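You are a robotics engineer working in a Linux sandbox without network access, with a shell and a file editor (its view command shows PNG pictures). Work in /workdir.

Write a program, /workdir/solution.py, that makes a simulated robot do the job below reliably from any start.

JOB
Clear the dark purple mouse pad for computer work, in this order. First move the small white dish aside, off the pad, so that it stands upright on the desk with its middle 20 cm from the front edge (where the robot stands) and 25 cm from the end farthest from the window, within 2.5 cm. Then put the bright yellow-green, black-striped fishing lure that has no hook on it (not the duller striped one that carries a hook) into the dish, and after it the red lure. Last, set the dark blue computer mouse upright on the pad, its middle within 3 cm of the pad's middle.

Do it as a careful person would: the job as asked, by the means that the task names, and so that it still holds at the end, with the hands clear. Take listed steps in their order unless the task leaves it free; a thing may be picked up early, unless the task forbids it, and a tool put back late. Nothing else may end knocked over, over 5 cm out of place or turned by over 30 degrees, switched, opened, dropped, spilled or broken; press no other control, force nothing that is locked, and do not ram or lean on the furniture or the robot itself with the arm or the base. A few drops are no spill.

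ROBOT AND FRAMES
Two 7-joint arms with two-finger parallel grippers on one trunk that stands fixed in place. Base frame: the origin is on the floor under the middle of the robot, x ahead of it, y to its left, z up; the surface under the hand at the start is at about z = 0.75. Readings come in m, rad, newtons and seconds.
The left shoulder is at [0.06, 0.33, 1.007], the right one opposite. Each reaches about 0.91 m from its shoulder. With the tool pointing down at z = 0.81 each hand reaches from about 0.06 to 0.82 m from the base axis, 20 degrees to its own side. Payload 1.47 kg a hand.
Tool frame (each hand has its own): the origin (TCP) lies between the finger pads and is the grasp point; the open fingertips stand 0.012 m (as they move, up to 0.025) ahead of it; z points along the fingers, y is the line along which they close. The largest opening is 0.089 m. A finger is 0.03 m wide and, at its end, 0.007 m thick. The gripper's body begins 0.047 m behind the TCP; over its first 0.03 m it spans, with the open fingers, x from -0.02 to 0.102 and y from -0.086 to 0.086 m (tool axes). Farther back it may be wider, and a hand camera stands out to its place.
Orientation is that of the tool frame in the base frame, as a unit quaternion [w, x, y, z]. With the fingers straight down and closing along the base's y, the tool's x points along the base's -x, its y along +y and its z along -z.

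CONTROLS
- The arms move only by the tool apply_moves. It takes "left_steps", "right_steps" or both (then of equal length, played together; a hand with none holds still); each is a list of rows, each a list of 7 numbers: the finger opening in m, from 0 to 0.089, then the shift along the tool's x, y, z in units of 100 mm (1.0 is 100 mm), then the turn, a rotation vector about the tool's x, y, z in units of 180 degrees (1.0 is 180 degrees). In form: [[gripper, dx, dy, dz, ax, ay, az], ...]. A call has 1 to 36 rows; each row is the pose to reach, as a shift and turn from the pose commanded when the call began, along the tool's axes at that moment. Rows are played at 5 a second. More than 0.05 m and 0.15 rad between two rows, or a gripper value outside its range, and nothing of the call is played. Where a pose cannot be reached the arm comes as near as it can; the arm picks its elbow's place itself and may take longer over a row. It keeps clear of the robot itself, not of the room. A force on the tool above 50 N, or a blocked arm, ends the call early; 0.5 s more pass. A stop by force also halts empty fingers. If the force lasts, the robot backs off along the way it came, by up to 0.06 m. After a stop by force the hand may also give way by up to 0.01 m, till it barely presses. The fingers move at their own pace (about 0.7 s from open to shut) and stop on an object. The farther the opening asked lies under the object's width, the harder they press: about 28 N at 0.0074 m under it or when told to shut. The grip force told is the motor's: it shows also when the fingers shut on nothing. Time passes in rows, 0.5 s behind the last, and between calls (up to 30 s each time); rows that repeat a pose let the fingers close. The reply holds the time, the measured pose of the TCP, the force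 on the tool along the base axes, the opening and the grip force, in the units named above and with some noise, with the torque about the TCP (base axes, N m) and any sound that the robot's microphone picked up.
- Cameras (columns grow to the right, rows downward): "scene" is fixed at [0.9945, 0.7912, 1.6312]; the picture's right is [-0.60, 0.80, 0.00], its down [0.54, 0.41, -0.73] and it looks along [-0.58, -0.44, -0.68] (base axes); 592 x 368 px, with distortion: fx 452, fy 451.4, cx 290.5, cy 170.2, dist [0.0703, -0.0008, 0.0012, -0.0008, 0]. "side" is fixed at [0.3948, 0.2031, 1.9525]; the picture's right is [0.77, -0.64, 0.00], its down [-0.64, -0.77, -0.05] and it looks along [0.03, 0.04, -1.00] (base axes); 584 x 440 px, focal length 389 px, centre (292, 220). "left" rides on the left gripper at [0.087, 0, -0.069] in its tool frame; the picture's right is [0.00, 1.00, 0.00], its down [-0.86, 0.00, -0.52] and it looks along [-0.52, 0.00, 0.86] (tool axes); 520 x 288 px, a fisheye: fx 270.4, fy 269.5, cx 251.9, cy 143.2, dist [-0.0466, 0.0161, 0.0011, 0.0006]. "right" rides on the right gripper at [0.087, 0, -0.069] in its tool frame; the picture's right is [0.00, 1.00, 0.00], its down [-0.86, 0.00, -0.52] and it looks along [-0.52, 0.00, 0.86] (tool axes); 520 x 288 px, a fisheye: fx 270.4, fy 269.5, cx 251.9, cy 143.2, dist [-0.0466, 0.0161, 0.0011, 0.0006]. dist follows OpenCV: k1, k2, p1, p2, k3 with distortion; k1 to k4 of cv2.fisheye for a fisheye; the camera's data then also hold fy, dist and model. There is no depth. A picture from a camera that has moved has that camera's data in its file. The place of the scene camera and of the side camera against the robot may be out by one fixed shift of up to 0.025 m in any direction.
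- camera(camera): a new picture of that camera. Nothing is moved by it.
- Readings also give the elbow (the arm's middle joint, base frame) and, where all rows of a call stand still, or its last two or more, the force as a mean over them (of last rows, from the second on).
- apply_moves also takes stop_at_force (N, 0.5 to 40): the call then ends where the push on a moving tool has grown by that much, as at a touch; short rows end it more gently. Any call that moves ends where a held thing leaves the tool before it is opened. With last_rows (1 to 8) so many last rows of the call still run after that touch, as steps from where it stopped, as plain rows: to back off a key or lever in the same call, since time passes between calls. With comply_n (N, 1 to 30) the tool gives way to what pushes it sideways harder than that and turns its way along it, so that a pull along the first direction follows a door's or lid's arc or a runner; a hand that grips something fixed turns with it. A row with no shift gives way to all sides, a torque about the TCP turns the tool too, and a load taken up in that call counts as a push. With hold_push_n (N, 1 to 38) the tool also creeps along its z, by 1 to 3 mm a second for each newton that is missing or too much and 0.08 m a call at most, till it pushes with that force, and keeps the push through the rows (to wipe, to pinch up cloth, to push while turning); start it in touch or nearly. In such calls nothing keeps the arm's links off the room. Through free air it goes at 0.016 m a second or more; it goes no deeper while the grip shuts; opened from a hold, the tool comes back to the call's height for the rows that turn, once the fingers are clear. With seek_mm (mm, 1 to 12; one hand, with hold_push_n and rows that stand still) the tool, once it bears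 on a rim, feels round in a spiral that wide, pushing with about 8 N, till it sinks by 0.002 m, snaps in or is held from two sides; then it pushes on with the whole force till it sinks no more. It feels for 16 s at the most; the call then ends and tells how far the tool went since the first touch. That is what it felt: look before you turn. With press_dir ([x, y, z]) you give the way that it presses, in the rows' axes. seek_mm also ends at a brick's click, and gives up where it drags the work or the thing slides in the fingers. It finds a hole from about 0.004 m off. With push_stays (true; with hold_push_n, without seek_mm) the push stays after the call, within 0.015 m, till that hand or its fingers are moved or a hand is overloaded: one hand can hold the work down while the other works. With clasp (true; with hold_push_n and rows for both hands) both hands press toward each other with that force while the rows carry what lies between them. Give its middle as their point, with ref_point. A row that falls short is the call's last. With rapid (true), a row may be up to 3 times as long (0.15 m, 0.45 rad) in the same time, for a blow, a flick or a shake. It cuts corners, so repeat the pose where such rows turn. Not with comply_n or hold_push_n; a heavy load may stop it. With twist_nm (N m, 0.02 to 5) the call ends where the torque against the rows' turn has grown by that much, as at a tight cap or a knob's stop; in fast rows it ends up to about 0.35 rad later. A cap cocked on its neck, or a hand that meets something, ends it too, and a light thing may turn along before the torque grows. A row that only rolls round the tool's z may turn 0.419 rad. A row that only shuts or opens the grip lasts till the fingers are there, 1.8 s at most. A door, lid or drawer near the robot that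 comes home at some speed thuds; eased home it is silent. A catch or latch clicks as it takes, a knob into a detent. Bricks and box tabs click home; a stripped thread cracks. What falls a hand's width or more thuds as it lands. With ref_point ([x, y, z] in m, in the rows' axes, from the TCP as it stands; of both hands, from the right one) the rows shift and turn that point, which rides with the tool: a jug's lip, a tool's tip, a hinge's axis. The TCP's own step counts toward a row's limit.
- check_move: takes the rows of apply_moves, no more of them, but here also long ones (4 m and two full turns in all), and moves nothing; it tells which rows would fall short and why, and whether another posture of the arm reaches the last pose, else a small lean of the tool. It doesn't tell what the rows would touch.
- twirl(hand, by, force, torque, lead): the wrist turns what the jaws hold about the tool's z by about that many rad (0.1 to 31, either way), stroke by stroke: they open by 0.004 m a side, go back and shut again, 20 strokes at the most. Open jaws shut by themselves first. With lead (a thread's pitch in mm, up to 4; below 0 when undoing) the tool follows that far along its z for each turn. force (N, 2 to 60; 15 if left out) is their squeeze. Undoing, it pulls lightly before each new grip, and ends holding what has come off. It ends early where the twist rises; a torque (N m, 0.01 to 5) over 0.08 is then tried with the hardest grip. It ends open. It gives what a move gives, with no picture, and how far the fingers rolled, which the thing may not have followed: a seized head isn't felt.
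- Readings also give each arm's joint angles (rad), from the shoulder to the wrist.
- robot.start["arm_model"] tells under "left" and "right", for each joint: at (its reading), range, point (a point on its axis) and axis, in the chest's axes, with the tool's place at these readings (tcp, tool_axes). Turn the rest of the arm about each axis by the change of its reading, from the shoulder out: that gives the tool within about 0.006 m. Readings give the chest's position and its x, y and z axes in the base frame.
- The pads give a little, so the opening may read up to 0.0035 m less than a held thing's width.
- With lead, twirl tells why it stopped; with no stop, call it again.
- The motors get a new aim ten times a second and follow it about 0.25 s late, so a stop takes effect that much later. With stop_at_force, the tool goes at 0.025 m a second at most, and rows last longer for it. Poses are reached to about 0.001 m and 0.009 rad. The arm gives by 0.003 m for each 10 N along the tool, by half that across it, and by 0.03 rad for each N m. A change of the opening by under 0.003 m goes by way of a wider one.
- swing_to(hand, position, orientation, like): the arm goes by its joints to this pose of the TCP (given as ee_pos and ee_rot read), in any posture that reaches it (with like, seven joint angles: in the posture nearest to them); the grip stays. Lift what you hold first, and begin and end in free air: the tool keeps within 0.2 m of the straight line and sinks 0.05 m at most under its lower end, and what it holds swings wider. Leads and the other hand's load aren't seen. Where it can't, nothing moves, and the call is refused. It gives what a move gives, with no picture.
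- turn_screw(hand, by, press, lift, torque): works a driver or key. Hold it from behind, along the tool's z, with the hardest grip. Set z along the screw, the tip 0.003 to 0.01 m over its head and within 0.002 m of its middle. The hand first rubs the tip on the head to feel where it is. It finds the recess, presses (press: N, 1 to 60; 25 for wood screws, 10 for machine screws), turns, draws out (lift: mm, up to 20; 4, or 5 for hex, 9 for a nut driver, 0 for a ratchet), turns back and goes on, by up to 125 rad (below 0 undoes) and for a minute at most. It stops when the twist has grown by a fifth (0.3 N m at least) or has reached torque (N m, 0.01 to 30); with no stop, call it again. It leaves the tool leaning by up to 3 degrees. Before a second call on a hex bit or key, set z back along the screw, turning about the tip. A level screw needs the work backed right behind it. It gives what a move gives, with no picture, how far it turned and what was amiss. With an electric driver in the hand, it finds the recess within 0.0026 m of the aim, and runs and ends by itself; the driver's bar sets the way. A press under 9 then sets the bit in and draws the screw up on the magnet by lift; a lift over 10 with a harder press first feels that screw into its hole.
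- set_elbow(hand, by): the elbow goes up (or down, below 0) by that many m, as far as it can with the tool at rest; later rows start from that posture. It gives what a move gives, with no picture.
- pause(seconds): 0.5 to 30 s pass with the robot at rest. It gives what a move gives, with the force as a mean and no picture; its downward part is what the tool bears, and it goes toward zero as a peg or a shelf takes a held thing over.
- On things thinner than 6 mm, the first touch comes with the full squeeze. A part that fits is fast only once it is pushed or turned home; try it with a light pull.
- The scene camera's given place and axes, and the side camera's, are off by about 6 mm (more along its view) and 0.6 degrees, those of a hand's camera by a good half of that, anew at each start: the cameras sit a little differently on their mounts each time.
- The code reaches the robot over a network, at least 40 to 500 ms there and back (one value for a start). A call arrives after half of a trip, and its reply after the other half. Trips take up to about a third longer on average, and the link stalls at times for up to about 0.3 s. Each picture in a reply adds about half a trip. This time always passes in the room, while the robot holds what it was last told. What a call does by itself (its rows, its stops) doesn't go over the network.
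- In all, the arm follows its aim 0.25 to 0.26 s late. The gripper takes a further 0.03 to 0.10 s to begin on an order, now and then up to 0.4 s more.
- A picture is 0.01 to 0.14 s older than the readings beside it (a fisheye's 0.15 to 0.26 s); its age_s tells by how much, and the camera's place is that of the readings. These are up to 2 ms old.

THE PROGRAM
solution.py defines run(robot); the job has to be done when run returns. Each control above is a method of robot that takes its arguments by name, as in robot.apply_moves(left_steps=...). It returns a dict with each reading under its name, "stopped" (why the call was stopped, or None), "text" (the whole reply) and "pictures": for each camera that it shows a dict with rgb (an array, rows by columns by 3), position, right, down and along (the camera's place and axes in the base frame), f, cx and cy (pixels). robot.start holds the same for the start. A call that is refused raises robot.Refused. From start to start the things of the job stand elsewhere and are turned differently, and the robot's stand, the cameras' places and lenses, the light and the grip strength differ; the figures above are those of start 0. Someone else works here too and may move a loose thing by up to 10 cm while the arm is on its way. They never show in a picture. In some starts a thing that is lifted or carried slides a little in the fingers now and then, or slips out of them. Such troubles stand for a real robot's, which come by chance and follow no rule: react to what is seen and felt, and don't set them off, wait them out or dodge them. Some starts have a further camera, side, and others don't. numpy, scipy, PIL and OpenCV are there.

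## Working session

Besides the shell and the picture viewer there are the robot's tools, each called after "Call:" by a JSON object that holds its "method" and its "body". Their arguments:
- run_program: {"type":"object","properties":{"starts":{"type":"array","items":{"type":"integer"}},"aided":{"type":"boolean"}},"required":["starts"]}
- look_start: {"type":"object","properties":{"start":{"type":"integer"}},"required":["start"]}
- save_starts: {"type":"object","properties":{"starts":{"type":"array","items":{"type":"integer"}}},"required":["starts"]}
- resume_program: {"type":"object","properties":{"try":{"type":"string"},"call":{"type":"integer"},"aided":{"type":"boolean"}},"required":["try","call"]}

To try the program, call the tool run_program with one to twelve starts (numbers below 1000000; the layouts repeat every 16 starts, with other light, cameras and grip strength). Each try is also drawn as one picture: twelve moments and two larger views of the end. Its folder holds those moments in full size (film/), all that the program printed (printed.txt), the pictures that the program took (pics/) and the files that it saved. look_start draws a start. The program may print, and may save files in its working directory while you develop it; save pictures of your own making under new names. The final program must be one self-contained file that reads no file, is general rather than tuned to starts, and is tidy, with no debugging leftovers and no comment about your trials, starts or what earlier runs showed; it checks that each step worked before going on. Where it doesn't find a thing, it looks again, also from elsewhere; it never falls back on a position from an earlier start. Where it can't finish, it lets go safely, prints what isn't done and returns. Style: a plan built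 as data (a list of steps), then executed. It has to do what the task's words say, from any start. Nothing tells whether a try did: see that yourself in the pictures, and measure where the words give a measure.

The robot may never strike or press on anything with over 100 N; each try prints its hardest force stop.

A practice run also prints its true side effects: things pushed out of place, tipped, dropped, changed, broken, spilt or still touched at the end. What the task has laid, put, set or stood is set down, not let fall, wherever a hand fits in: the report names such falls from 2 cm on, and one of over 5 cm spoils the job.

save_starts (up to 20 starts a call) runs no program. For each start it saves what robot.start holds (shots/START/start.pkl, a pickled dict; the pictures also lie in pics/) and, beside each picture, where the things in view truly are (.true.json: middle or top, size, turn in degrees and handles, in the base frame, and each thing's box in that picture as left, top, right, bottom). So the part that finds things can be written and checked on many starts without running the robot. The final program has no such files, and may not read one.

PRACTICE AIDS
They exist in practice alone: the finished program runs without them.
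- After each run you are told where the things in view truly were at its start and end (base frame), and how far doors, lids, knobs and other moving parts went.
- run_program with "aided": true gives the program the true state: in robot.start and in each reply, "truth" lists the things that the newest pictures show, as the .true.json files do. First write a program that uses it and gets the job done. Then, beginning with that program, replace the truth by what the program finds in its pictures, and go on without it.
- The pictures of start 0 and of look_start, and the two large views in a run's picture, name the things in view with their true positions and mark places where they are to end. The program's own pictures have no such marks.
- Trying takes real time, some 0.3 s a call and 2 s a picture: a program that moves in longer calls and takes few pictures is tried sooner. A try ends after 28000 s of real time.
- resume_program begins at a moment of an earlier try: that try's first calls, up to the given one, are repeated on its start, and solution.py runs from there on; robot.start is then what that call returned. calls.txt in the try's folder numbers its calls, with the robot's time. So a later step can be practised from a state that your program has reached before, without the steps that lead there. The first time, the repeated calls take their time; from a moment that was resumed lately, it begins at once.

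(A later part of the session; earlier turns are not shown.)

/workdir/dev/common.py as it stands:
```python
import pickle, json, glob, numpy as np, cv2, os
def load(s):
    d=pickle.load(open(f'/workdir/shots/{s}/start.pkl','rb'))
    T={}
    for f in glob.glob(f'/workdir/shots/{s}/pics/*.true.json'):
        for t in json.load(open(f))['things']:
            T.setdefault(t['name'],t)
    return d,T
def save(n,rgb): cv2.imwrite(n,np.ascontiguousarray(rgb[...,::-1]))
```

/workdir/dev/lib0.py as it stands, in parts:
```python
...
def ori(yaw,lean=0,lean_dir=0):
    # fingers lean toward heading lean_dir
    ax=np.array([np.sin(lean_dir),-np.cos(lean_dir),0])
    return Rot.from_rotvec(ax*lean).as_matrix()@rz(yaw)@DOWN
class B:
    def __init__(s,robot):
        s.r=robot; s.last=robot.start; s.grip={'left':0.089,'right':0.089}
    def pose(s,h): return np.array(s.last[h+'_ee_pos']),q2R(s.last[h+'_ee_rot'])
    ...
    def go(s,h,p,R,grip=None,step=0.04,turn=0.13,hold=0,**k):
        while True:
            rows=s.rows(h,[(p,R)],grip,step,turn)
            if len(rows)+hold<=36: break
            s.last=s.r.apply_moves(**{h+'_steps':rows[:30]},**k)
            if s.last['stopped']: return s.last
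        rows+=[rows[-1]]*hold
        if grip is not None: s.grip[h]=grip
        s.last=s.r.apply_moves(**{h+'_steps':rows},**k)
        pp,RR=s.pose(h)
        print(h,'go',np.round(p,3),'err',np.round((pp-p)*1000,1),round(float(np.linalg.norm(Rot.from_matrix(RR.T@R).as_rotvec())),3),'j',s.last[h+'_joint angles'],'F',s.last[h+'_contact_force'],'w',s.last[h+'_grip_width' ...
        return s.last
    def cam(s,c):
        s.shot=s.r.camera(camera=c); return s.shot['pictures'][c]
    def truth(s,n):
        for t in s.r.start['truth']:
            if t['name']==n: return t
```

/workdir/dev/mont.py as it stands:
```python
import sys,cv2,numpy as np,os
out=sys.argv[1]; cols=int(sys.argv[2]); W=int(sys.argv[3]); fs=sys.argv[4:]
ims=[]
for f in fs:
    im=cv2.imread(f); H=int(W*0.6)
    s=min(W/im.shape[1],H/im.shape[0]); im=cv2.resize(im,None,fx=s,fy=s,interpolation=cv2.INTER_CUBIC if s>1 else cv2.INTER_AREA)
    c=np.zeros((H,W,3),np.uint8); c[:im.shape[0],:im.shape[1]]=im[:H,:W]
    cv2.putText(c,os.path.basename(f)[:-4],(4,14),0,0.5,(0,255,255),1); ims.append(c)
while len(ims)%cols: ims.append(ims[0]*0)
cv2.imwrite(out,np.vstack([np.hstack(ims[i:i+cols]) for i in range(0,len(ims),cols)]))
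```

View /workdir/dev/a.png

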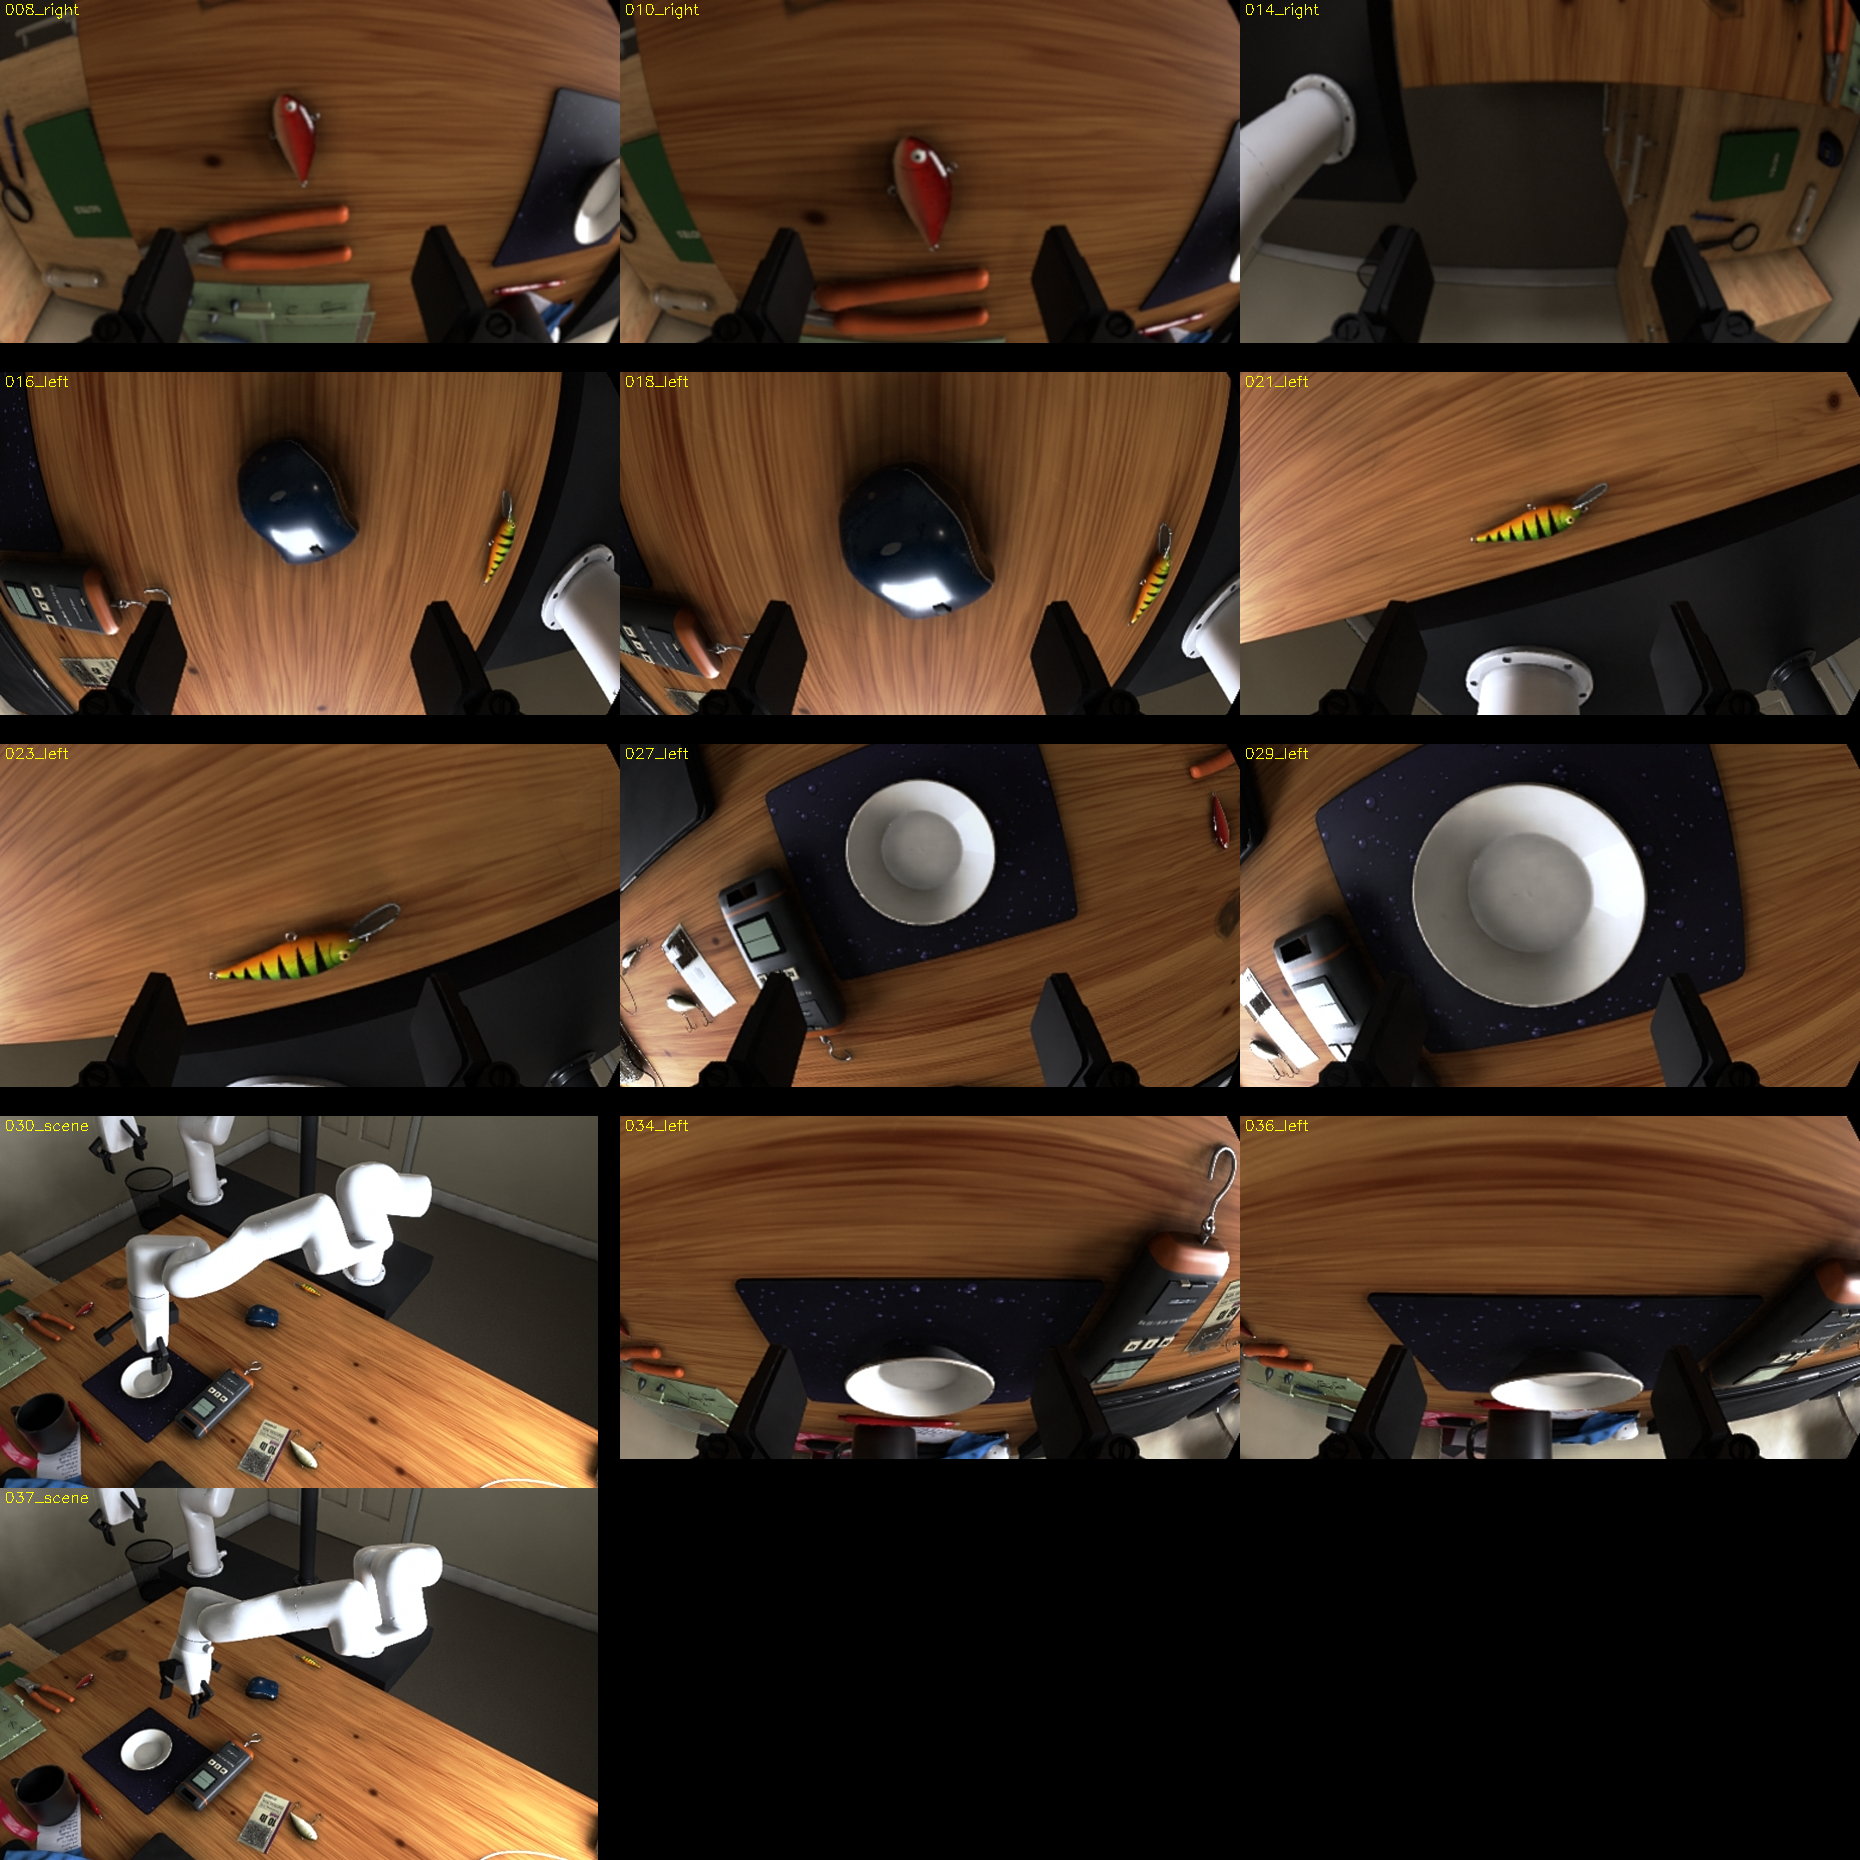

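```bash
cd /workdir
cat dev/lib0.py > solution.py; cat >> solution.py <<'E'
def ahead(w): return 0.012+np.sqrt(0.055**2-(0.0355-(0.089-w)/2)**2)-0.042
def show(b,n):
    b.cam('side')
    for t in b.shot['truth']:
        if t['name']==n: print('   ',n,t['centre'],t['yaw'],t['tilt'],t['foot_top_z'])
def run(robot):
    b=B(robot)
    D=np.array(b.truth('trinket dish')['centre']); F=np.array(b.truth('desk front')['top'])
    G=np.array([F[0]+0.065,F[1]-0.37])
    b.go('left',[0.35,0.45,1.05],ori(1.0))
    # touch the desk with several openings
    b.go('right',[0.4,-0.15,0.82],ori(-1.0))
    for w in (0.089,0.06,0.04,0.02):
        b.go('right',[0.4,-0.15,0.79],ori(-1.0),grip=w,hold=3)
        b.go('right',[0.4,-0.15,0.75],ori(-1.0),step=0.003,stop_at_force=3); print(ahead(w),b.last['right_ee_pos'])
    b.go('right',[0.4,-0.15,0.9],ori(-1.0))
    def rim(c,z0,head,lean,depth,side=-1):
        u=np.array([np.cos(head),np.sin(head),0])
        R=ori(head+side*np.pi/2,lean,head)
        rimp=np.array([c[0],c[1],z0+0.0225])-u*0.054
        wall=(u-np.array([0,0,1]))/np.sqrt(2)
        tip=rimp+wall*depth
        return tip-R[:,2]*0.025,R
    lean=np.radians(40)
    p,R=rim(D,0.753,0.6,lean,0.016)
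    b.go('right',p-R[:,2]*0.03+[0,0,0.06],R,grip=0.022,hold=2); b.cam('right')
    b.go('right',p-R[:,2]*0.03,R,hold=2); b.cam('right')
    b.go('right',p,R,step=0.004,stop_at_force=4,hold=2); b.cam('right'); b.cam('scene'); show(b,'trinket dish')
    b.go('right',p,R,grip=0.0,hold=4); b.cam('right'); show(b,'trinket dish')
    b.go('right',p+[0,0,0.04],R,step=0.01,hold=2); b.cam('right'); b.cam('scene'); show(b,'trinket dish')
    p,R=rim(G,0.75,1.57,lean,0.016)
    b.go('right',p+[0,0,0.04],R,step=0.02,turn=0.08,hold=2); b.cam('right'); b.cam('scene'); show(b,'trinket dish')
    b.go('right',p-[0,0,0.01],R,step=0.003,stop_at_force=2); b.cam('right'); show(b,'trinket dish')
    p,_=b.pose('right')
    b.go('right',p,R,grip=0.018,hold=3); show(b,'trinket dish')
    b.go('right',p-R[:,2]*0.04,R,step=0.01); b.cam('scene');show(b,'trinket dish')
E
```

```text
(no output)
```

Call:
{"method": "run_program", "body": {"starts": [0], "aided": true}}

```text
start 0: the program ran to its end; ended at 48 s after 38 calls; force stops 0; side effects: none; picture: runs/004_start0/film.png
truly, at the start (base frame, m): trinket dish middle [0.709, 0.156, 0.765], turned -90.0 degrees; desk front top [0.335, 0.32, 0.75], turned -90.0 degrees; lime lure middle [0.236, 0.257, 0.756], turned 89.0 degrees; red lure middle [0.664, -0.153, 0.756], turned 10.0 degrees; computer mouse middle [0.402, 0.227, 0.769], turned 29.0 degrees; mouse pad middle [0.709, 0.156, 0.751], turned -90.0 degrees; scroll wheel middle [0.39, 0.249, 0.771], turned to 0.0 degrees (shut 0.0, open 360.0); scale hook middle [0.531, 0.317, 0.757], turned to -0.1 degrees (shut -100.0, open 100.0); battery lid middle [0.6, 0.316, 0.778], turned to -0.0 degrees (shut 0.0, open 120.0); scale unit button middle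 [0.648, 0.298, 0.78], slid to -0.0 (shut 0.0, open 0.002); scale zero button middle [0.648, 0.315, 0.78], slid to -0.0 (shut 0.0, open 0.002); scale power button middle [0.649, 0.333, 0.78], slid to -0.0 (shut 0.0, open 0.002); fish scale middle [0.655, 0.315, 0.764], turned -91.0 degrees; small link pack middle [0.667, 0.466, 0.754], turned -77.0 degrees; link pack lid middle [0.703, 0.471, 0.76], turned to -0.0 degrees (shut 0.0, open 170.0); treble hook middle [0.6, 0.546, 0.757], turned 170.0 degrees
truly, at the end (base frame, m): trinket dish middle [0.399, -0.056, 0.762], turned -35.0 degrees; desk front top [0.335, 0.32, 0.75], turned -90.0 degrees; lime lure middle [0.236, 0.257, 0.756], turned 89.0 degrees; red lure middle [0.664, -0.153, 0.756], turned 10.0 degrees; computer mouse middle [0.402, 0.227, 0.769], turned 29.0 degrees; mouse pad middle [0.709, 0.155, 0.751], turned -91.0 degrees; scroll wheel middle [0.39, 0.249, 0.771], turned to 0.0 degrees (shut 0.0, open 360.0); pliers middle [0.743, -0.202, 0.758], turned -82.0 degrees; scale hook middle [0.531, 0.317, 0.757], turned to -0.1 degrees (shut -100.0, open 100.0); battery lid middle [0.6, 0.316, 0.778], turned to -0.0 degrees (shut 0.0, open 120.0); treble hook middle [0.6, 0.546, 0.757], turned 170.0 degrees; tackle box catch middle [0.802, -0.19, 0.779], turned to -0.0 degrees (shut 0.0, open 30.0); shad lure middle [0.634, 0.531, 0.757], turned -99.0 degrees; scale power button middle [0.649, 0.333, 0.78], slid to -0.0 (shut 0.0, open 0.002); scale zero button middle [0.648, 0.315, 0.78], slid to -0.0 (shut 0.0, open 0.002); scale unit button middle [0.648, 0.298, 0.78], slid to -0.0 (shut 0.0, open 0.002)
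truly, parts that move: scroll wheel turns from 0 (shut) to 360 (open) degrees: 0 at the start, 0 to 0 on the way, 0 at the end; scale hook turns from -100 (shut) to 100 (open) degrees: -0.1 at the start, -0.1 to -0.1 on the way, -0.1 at the end; battery lid turns from 0 (shut) to 120 (open) degrees: -0 at the start, -0 to -0 on the way, -0 at the end; scale unit button slides from 0 (shut) to 2 (open) mm: -0 at the start, -0 to -0 on the way, -0 at the end; scale zero button slides from 0 (shut) to 2 (open) mm: -0 at the start, -0 to -0 on the way, -0 at the end; scale power button slides from 0 (shut) to 2 (open) mm: -0 at the start, -0 to -0 on the way, -0 at the end; link pack lid turns from 0 (shut) to 170 (open) degrees: -0 at the start, -0 to -0 on the way, -0 at the end; tackle box catch turns from 0 (shut) to 30 (open) degrees: -0 at the start, -0 to -0 on the way, -0 at the end
002 j [0.471, 0.113, 0.012, 2.559, -0.003, 0.469, -1.655] F [0.8, -0.3, 0.9] w 0.0199 0.1 t 20.3 stopped in row 7 (right hand): the force on the tool changed by as much as was asked; the commanded pose now lies on the row's line, as far along as the tool got []
0.024990908339470076 [0.4015, -0.1504, 0.7754]
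right go [ 0.4  -0.15  0.9 ] err [-2.3 -0.6 -2.1] 0.005 j [0.466, -0.201, 0.021, 2.468, 0.005, 0.871, -1.658] F [-1.1, -0.1, -0.5] w 0.0199 0.0 t 21.8 None []
right go [0.645 0.112 0.866] err [ 1.2  1.6 -1.4] 0.006 j [0.656, 0.686, -0.026, 1.691, -0.183, 0.072, -1.346] F [0.2, -0.2, 0.6] w 0.0221 0.0 t 24.9 None []
right go [0.645 0.112 0.806] err [-0.4 -1.  -1.1] 0.004 j [0.667, 0.805, -0.049, 1.686, -0.201, -0.045, -1.326] F [-0.5, 0.0, 0.0] w 0.0221 0.1 t 26.7 None []
right go [0.661 0.123 0.783] err [ 1.5 -0.6  2.7] 0.006 j [0.663, 0.904, -0.047, 1.562, -0.197, -0.019, -1.319] F [-0.2, -0.6, 0.3] w 0.0221 0.0 t 29.7 None []
    trinket dish [0.709, 0.156, 0.765] -90.0 0 [0.753, 0.777]
right go [0.661 0.123 0.783] err [1.1 0.1 0.8] 0.006 j [0.668, 0.911, -0.052, 1.564, -0.197, -0.037, -1.318] F [0.6, -2.5, 2.7] w 0.0146 27.9 t 32.1 None []
    trinket dish [0.711, 0.157, 0.765] -90.0 0 [0.753, 0.777]
right go [0.661 0.123 0.823] err [-1.6  1.1 -1.7] 0.006 j [0.667, 0.822, -0.035, 1.593, -0.133, 0.033, -1.391] F [0.2, -0.3, -1.3] w 0.0126 28.4 t 34.6 None []
    trinket dish [0.706, 0.157, 0.793] -89.0 12 [0.765, 0.821]
right go [ 0.4   -0.109  0.82 ] err [0.6 0.8 1.7] 0.007 j [-1.29, 0.974, 1.382, 2.642, -0.792, 0.363, -2.416] F [0.4, 0.5, -0.3] w 0.0126 27.6 t 40.1 None []
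    trinket dish [0.4, -0.05, 0.793] -34.0 13 [0.765, 0.822]
right go [ 0.4   -0.109  0.77 ] err [-0.3 -1.4 25.6] 0.004 j [-1.223, 0.977, 1.265, 2.632, -0.838, 0.297, -2.431] F [-0.5, -0.9, -1.3] w 0.0126 27.5 t 43.6 stopped in row 10 (right hand): the force on the tool changed by as much as was asked; the commanded pose now lies on the row's line, as far along as the tool got []
    trinket dish [0.399, -0.053, 0.768] -34.0 12 [0.739, 0.796]
right go [ 0.4   -0.11   0.796] err [ 0.2 -0.2  0. ] 0.007 j [-1.223, 0.97, 1.262, 2.635, -0.841, 0.286, -2.421] F [-0.5, -0.1, -0.5] w 0.018 0.4 t 45.7 None []
    trinket dish [0.399, -0.052, 0.766] -34.0 10 [0.742, 0.791]
right go [ 0.4   -0.136  0.827] err [ 0.  -0.6  1.3] 0.001 j [-1.426, 1.025, 1.431, 2.663, -0.78, 0.454, -2.482] F [0.9, 0.2, -0.6] w 0.018 0.1 t 47.4 None []
    trinket dish [0.399, -0.056, 0.762] -35.0 0 [0.75, 0.774]
```

```bash
cd /workdir; grep -E "^0\.0" runs/004_start0/printed.txt; cd runs/004_start0/pics; python3 - <<'E'
import cv2,glob,numpy as np,os
for f in sorted(glob.glob('*_scene.png'))[1:]:
    im=cv2.imread(f)
    c=im[170:320,40:290] if f<'040' else im[80:230,60:310]
    cv2.imwrite('/tmp/c'+f,c)
E
cd /workdir; python3 dev/mont.py dev/a.png 4 480 $(ls runs/004_start0/pics/*right.png | grep -v 000_ ) /tmp/c0*scene.png
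```

```text
0.012008927622589934 [0.3988, -0.1522, 0.7622]
0.02083306010855534 [0.3996, -0.1501, 0.771]
0.023888774341229914 [0.4005, -0.1496, 0.7741]
0.024990908339470076 [0.4015, -0.1504, 0.7754]
```

View /workdir/dev/a.png

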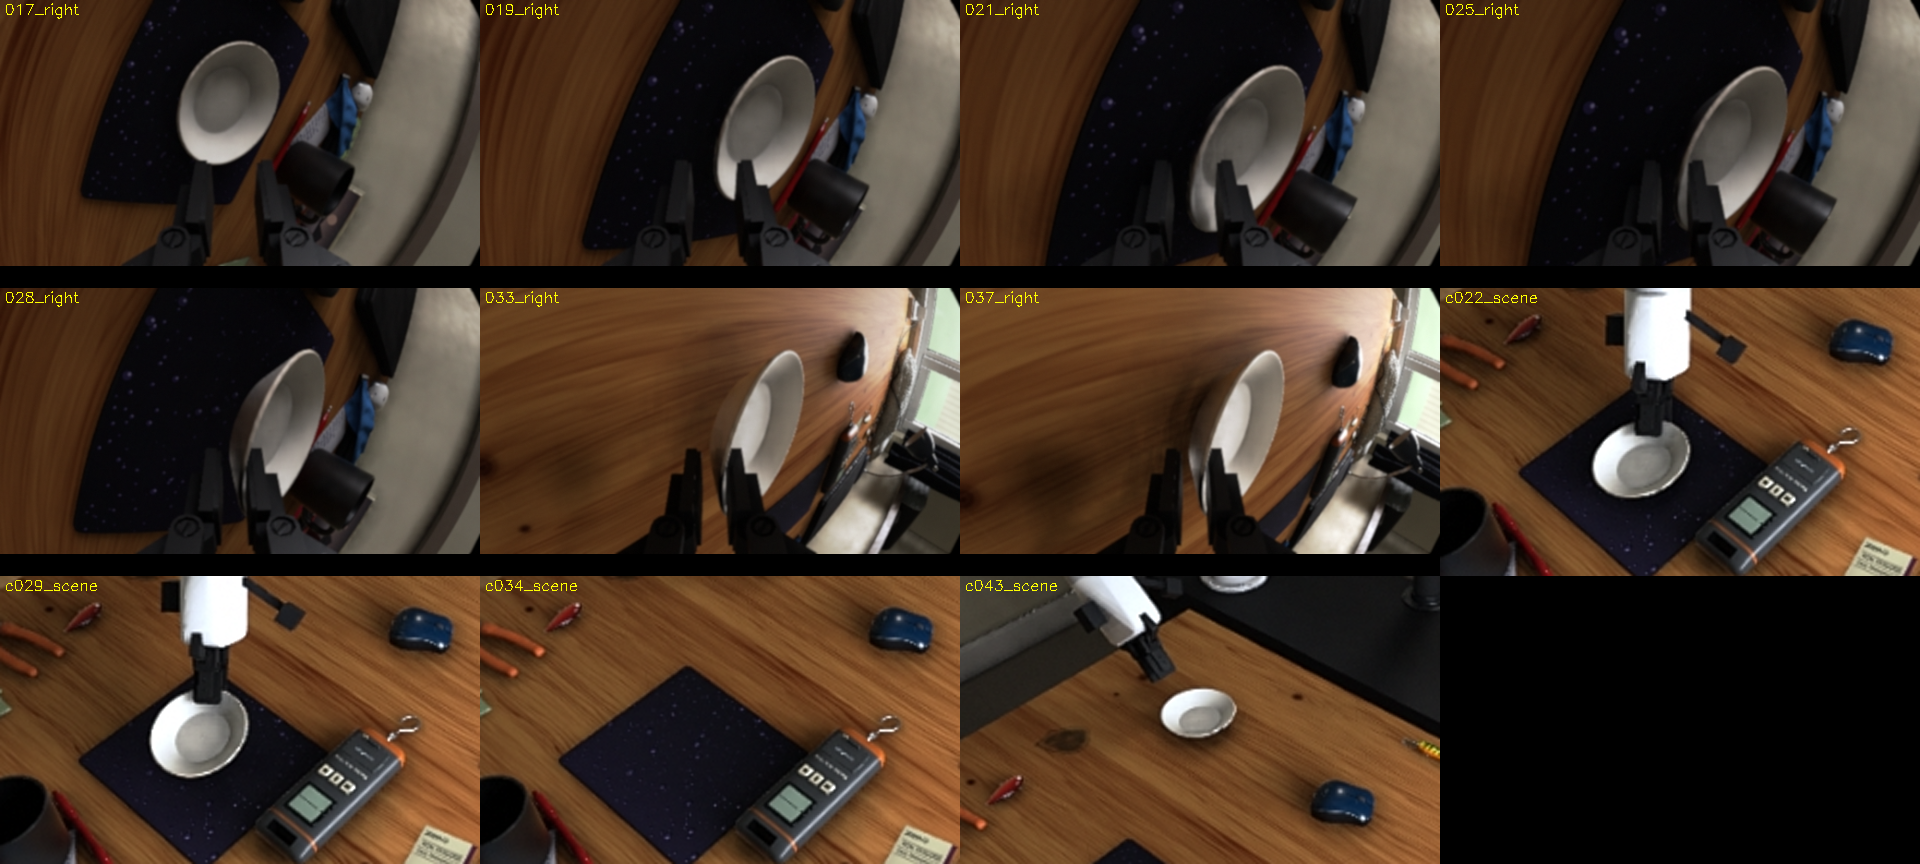

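```bash
cd /workdir; sed -i "s/^        print(h,'go'/        if s.verbose: print(h,'go'/; s/s.r=robot; /s.r=robot; s.verbose=False; /" dev/lib0.py; cat dev/lib0.py > solution.py; cat >> solution.py <<'E'
def T(b,n):
    for t in b.last['truth']:
        if t['name']==n: return t
def show(b,n,tag,h='right'):
    t=T(b,n); l=b.last
    print('   ',tag,t['centre'],t['yaw'],t['tilt'],'w',l[h+'_grip_width'],l[h+'_finger_force'],'F',l[h+'_contact_force'],'z',l[h+'_ee_pos'][2],'STOP' if l['stopped'] else '')
def run(robot):
    b=B(robot)
    b.go('left',[0.35,0.45,1.05],ori(1.0))
    b.go('right',[0.5,-0.05,0.9],ori(-1.0))
    b.cam('side')
    def rim(c,z0,head,lean,depth,off=0,side=-1):
        u=np.array([np.cos(head),np.sin(head),0])
        R=ori(head+side*np.pi/2,lean,head)
        rimp=np.array([c[0],c[1],z0+0.0225])-u*0.054
        wall=(u-np.array([0,0,1]))/np.sqrt(2)
        tip=rimp+wall*depth-u*off
        return tip-R[:,2]*0.025,R
    for lean,depth,off in [(20,0.016,0.002),(30,0.016,0.002),(40,0.02,0.002),(50,0.016,0.0),(45,0.012,0.002),(45,0.02,0.0),(30,0.022,0.002)]:
        print(lean,depth,off)
        D=T(b,'trinket dish')['centre']
        p,R=rim(D,0.753,0.6,np.radians(lean),depth,off)
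        b.go('right',p-R[:,2]*0.035,R,grip=0.024,hold=2)
        b.go('right',p,R,step=0.004,stop_at_force=4,hold=2); show(b,'trinket dish','in   ')
        p,_=b.pose('right')
        b.go('right',p,R,grip=0.0,hold=4); show(b,'trinket dish','shut ')
        b.go('right',p+[0,0,0.04],R,step=0.01,hold=2); show(b,'trinket dish','up   ')
        b.go('right',p,R,step=0.003,stop_at_force=8,hold=2); show(b,'trinket dish','down ')
        p,_=b.pose('right')
        b.go('right',p,R,grip=0.022,hold=3)
        b.go('right',p-R[:,2]*0.04,R,step=0.01); show(b,'trinket dish','out  ')
E
```

```text
(no output)
```

Call:
{"method": "run_program", "body": {"starts": [4], "aided": true}}

```text
start 4: the program ran to its end; ended at 123 s after 52 calls; force stops 0; side effects: none; picture: runs/005_start4/film.png
truly, at the start (base frame, m): trinket dish middle [0.709, 0.056, 0.765], turned -90.0 degrees; desk front top [0.335, 0.22, 0.75], turned -90.0 degrees; lime lure middle [0.24, 0.044, 0.756], turned 11.0 degrees; red lure middle [0.533, -0.211, 0.756], turned 131.0 degrees; computer mouse middle [0.453, 0.083, 0.769], turned -57.0 degrees; mouse pad middle [0.709, 0.056, 0.751], turned -90.0 degrees; scroll wheel middle [0.474, 0.097, 0.771], turned to 0.0 degrees (shut 0.0, open 360.0); scale hook middle [0.531, 0.217, 0.757], turned to -0.1 degrees (shut -100.0, open 100.0); scale ring middle [0.557, 0.216, 0.764], turned to 15.1 degrees (shut -100.0, open 100.0); load stem middle [0.568, 0.216, 0.764], slid to -0.0 (shut -0.001, open 0.006); battery lid middle [0.6, 0.216, 0.778], turned to -0.0 degrees (shut 0.0, open 120.0); pliers middle [0.743, -0.302, 0.758], turned -82.0 degrees; scale unit button middle [0.648, 0.198, 0.78], slid to -0.0 (shut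 0.0, open 0.002); scale zero button middle [0.648, 0.215, 0.78], slid to -0.0 (shut 0.0, open 0.002); scale power button middle [0.649, 0.233, 0.78], slid to -0.0 (shut 0.0, open 0.002); tackle box catch middle [0.802, -0.29, 0.779], turned to -0.0 degrees (shut 0.0, open 30.0)
truly, at the end (base frame, m): trinket dish middle [0.702, 0.049, 0.765], turned -93.0 degrees; desk front top [0.335, 0.22, 0.75], turned -90.0 degrees; lime lure middle [0.24, 0.044, 0.756], turned 11.0 degrees; red lure middle [0.533, -0.211, 0.756], turned 131.0 degrees; computer mouse middle [0.453, 0.083, 0.769], turned -57.0 degrees; mouse pad middle [0.71, 0.056, 0.751], turned -90.0 degrees; scale unit button middle [0.648, 0.198, 0.78], slid to -0.0 (shut 0.0, open 0.002); battery lid catch middle [0.586, 0.201, 0.778], turned to -0.0 degrees (shut 0.0, open 30.0); scale zero button middle [0.648, 0.215, 0.78], slid to -0.0 (shut 0.0, open 0.002); fish scale middle [0.655, 0.215, 0.764], turned -91.0 degrees; battery lid middle [0.6, 0.216, 0.778], turned to -0.0 degrees (shut 0.0, open 120.0); pen middle [0.854, 0.032, 0.755], turned -98.0 degrees; scale power button middle [0.649, 0.233, 0.78], slid to -0.0 (shut 0.0, open 0.002); scale hook middle [0.531, 0.217, 0.757], turned to -0.1 degrees (shut -100.0, open 100.0); mug middle [0.909, -0.008, 0.795], turned -70.0 degrees; written note middle [0.921, 0.05, 0.75]
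truly, parts that move: scroll wheel turns from 0 (shut) to 360 (open) degrees: 0 at the start, 0 to 0 on the way, 0 at the end; scale hook turns from -100 (shut) to 100 (open) degrees: -0.1 at the start, -0.1 to -0.1 on the way, -0.1 at the end; scale ring turns from -100 (shut) to 100 (open) degrees: 15.1 at the start, 15.1 to 15.1 on the way, 15.1 at the end; load stem slides from -1 (shut) to 6 (open) mm: -0 at the start, -0 to -0 on the way, -0 at the end; battery lid turns from 0 (shut) to 120 (open) degrees: -0 at the start, -0 to -0 on the way, -0 at the end; scale unit button slides from 0 (shut) to 2 (open) mm: -0 at the start, -0 to -0 on the way, -0 at the end; scale zero button slides from 0 (shut) to 2 (open) mm: -0 at the start, -0 to -0 on the way, -0 at the end; scale power button slides from 0 (shut) to 2 (open) mm: -0 at the start, -0 to -0 on the way, -0 at the end
shut  [0.701, 0.05, 0.765] -90.0 1 w 0.0151 24.9 F [-0.1, -0.1, 0.6] z 0.7868 
    up    [0.7, 0.049, 0.775] -89.0 24 w 0.0015 20.7 F [-2.0, 0.7, 0.8] z 0.8266 
    down  [0.712, 0.054, 0.766] -92.0 2 w 0.0002 19.9 F [-1.6, -0.5, 2.3] z 0.7964 STOP
    out   [0.713, 0.055, 0.765] -91.0 0 w 0.0221 0.0 F [0.2, -0.6, 0.4] z 0.8306 
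40 0.02 0.002
    in    [0.713, 0.055, 0.765] -91.0 0 w 0.0241 0.0 F [-1.1, 0.1, 0.3] z 0.7833 STOP
    shut  [0.712, 0.057, 0.766] -90.0 2 w 0.0145 24.7 F [1.0, -1.1, 1.9] z 0.7848 
    up    [0.708, 0.056, 0.795] -89.0 13 w 0.0132 24.8 F [1.0, -0.2, -1.3] z 0.8223 
    down  [0.712, 0.055, 0.77] -90.0 11 w 0.0132 24.9 F [-0.5, -0.9, 0.2] z 0.7956 STOP
    out   [0.71, 0.054, 0.765] -91.0 0 w 0.0223 0.2 F [0.0, 0.7, -0.3] z 0.8275 
50 0.016 0.0
    in    [0.712, 0.055, 0.765] -91.0 0 w 0.0242 0.1 F [-0.4, -1.1, 1.0] z 0.7838 STOP
    shut  [0.711, 0.055, 0.766] -91.0 2 w 0.0134 24.4 F [-0.9, 0.7, 0.2] z 0.7836 
    up    [0.711, 0.054, 0.806] -90.0 2 w 0.0134 25.7 F [-0.5, -0.2, -1.8] z 0.8238 
    down  [0.712, 0.054, 0.766] -91.0 2 w 0.0134 24.7 F [0.0, 0.0, 0.4] z 0.7835 
    out   [0.713, 0.053, 0.765] -92.0 0 w 0.0216 0.1 F [-0.7, -0.6, -0.7] z 0.8097 
45 0.012 0.002
    in    [0.713, 0.053, 0.765] -92.0 0 w 0.0243 0.1 F [0.2, 0.6, 0.7] z 0.7837 
    shut  [0.712, 0.053, 0.767] -92.0 4 w 0.0132 25.1 F [-0.1, -0.2, 1.1] z 0.7838 
    up    [0.711, 0.051, 0.807] -92.0 3 w 0.0132 24.8 F [1.1, 0.3, -1.5] z 0.8245 
    down  [0.711, 0.054, 0.766] -92.0 4 w 0.0132 24.8 F [1.1, -0.2, -0.2] z 0.7838 
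    out   [0.712, 0.054, 0.765] -92.0 0 w 0.0216 0.0 F [0.2, 0.3, -0.7] z 0.8113 
45 0.02 0.0
    in    [0.712, 0.055, 0.765] -92.0 0 w 0.0244 0.0 F [-0.1, -0.5, 0.1] z 0.7835 STOP
    shut  [0.712, 0.055, 0.765] -91.0 1 w 0.0136 24.9 F [0.1, -0.4, 2.6] z 0.7838 
    up    [0.709, 0.053, 0.797] -91.0 7 w 0.0127 24.9 F [-0.4, -0.9, 0.0] z 0.8208 
    down  [0.712, 0.055, 0.767] -92.0 4 w 0.0127 25.0 F [-0.9, -1.0, 2.7] z 0.7887 
    out   [0.711, 0.054, 0.765] -92.0 0 w 0.022 0.1 F [1.0, -1.0, -0.9] z 0.8143 
30 0.022 0.002
    in    [0.711, 0.054, 0.765] -92.0 0 w 0.0241 0.1 F [0.7, 0.6, 0.1] z 0.7835 STOP
    shut  [0.712, 0.055, 0.765] -91.0 1 w 0.0166 24.9 F [0.3, -0.9, 2.8] z 0.7842 
    up    [0.707, 0.051, 0.787] -89.0 23 w 0.013 25.3 F [0.6, 0.0, -2.0] z 0.8224 
    down  [0.708, 0.052, 0.774] -89.0 22 w 0.013 24.9 F [-0.5, -0.2, -0.1] z 0.8089 STOP
    out   [0.702, 0.049, 0.765] -93.0 0 w 0.022 0.0 F [0.0, -0.6, -1.2] z 0.8428
```

```bash
cd /workdir; head -22 $(ls -d runs/* | tail -1)/printed.txt
```

```text
20 0.016 0.002
    in    [0.709, 0.056, 0.765] -90.0 0 w 0.0233 0.1 F [0.0, 0.6, 0.0] z 0.7874 
    shut  [0.711, 0.056, 0.765] -89.0 1 w 0.0172 24.8 F [-1.0, 0.2, 1.7] z 0.7878 
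    up    [0.702, 0.051, 0.78] -85.0 31 w 0.0133 25.4 F [-1.3, 0.6, -0.3] z 0.8271 
    down  [0.706, 0.054, 0.775] -87.0 25 w 0.0138 25.1 F [0.7, 0.8, -0.4] z 0.8178 STOP
    out   [0.701, 0.05, 0.765] -90.0 0 w 0.022 0.0 F [-0.4, -0.2, 0.3] z 0.8561 
30 0.016 0.002
    in    [0.701, 0.05, 0.765] -90.0 0 w 0.0243 0.0 F [0.4, 0.4, -0.3] z 0.7864 
    shut  [0.701, 0.05, 0.765] -90.0 1 w 0.0151 24.9 F [-0.1, -0.1, 0.6] z 0.7868 
    up    [0.7, 0.049, 0.775] -89.0 24 w 0.0015 20.7 F [-2.0, 0.7, 0.8] z 0.8266 
    down  [0.712, 0.054, 0.766] -92.0 2 w 0.0002 19.9 F [-1.6, -0.5, 2.3] z 0.7964 STOP
    out   [0.713, 0.055, 0.765] -91.0 0 w 0.0221 0.0 F [0.2, -0.6, 0.4] z 0.8306 
40 0.02 0.002
    in    [0.713, 0.055, 0.765] -91.0 0 w 0.0241 0.0 F [-1.1, 0.1, 0.3] z 0.7833 STOP
    shut  [0.712, 0.057, 0.766] -90.0 2 w 0.0145 24.7 F [1.0, -1.1, 1.9] z 0.7848 
    up    [0.708, 0.056, 0.795] -89.0 13 w 0.0132 24.8 F [1.0, -0.2, -1.3] z 0.8223 
    down  [0.712, 0.055, 0.77] -90.0 11 w 0.0132 24.9 F [-0.5, -0.9, 0.2] z 0.7956 STOP
    out   [0.71, 0.054, 0.765] -91.0 0 w 0.0223 0.2 F [0.0, 0.7, -0.3] z 0.8275 
50 0.016 0.0
    in    [0.712, 0.055, 0.765] -91.0 0 w 0.0242 0.1 F [-0.4, -1.1, 1.0] z 0.7838 STOP
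    shut  [0.711, 0.055, 0.766] -91.0 2 w 0.0134 24.4 F [-0.9, 0.7, 0.2] z 0.7836 
    up    [0.711, 0.054, 0.806] -90.0 2 w 0.0134 25.7 F [-0.5, -0.2, -1.8] z 0.8238 
```

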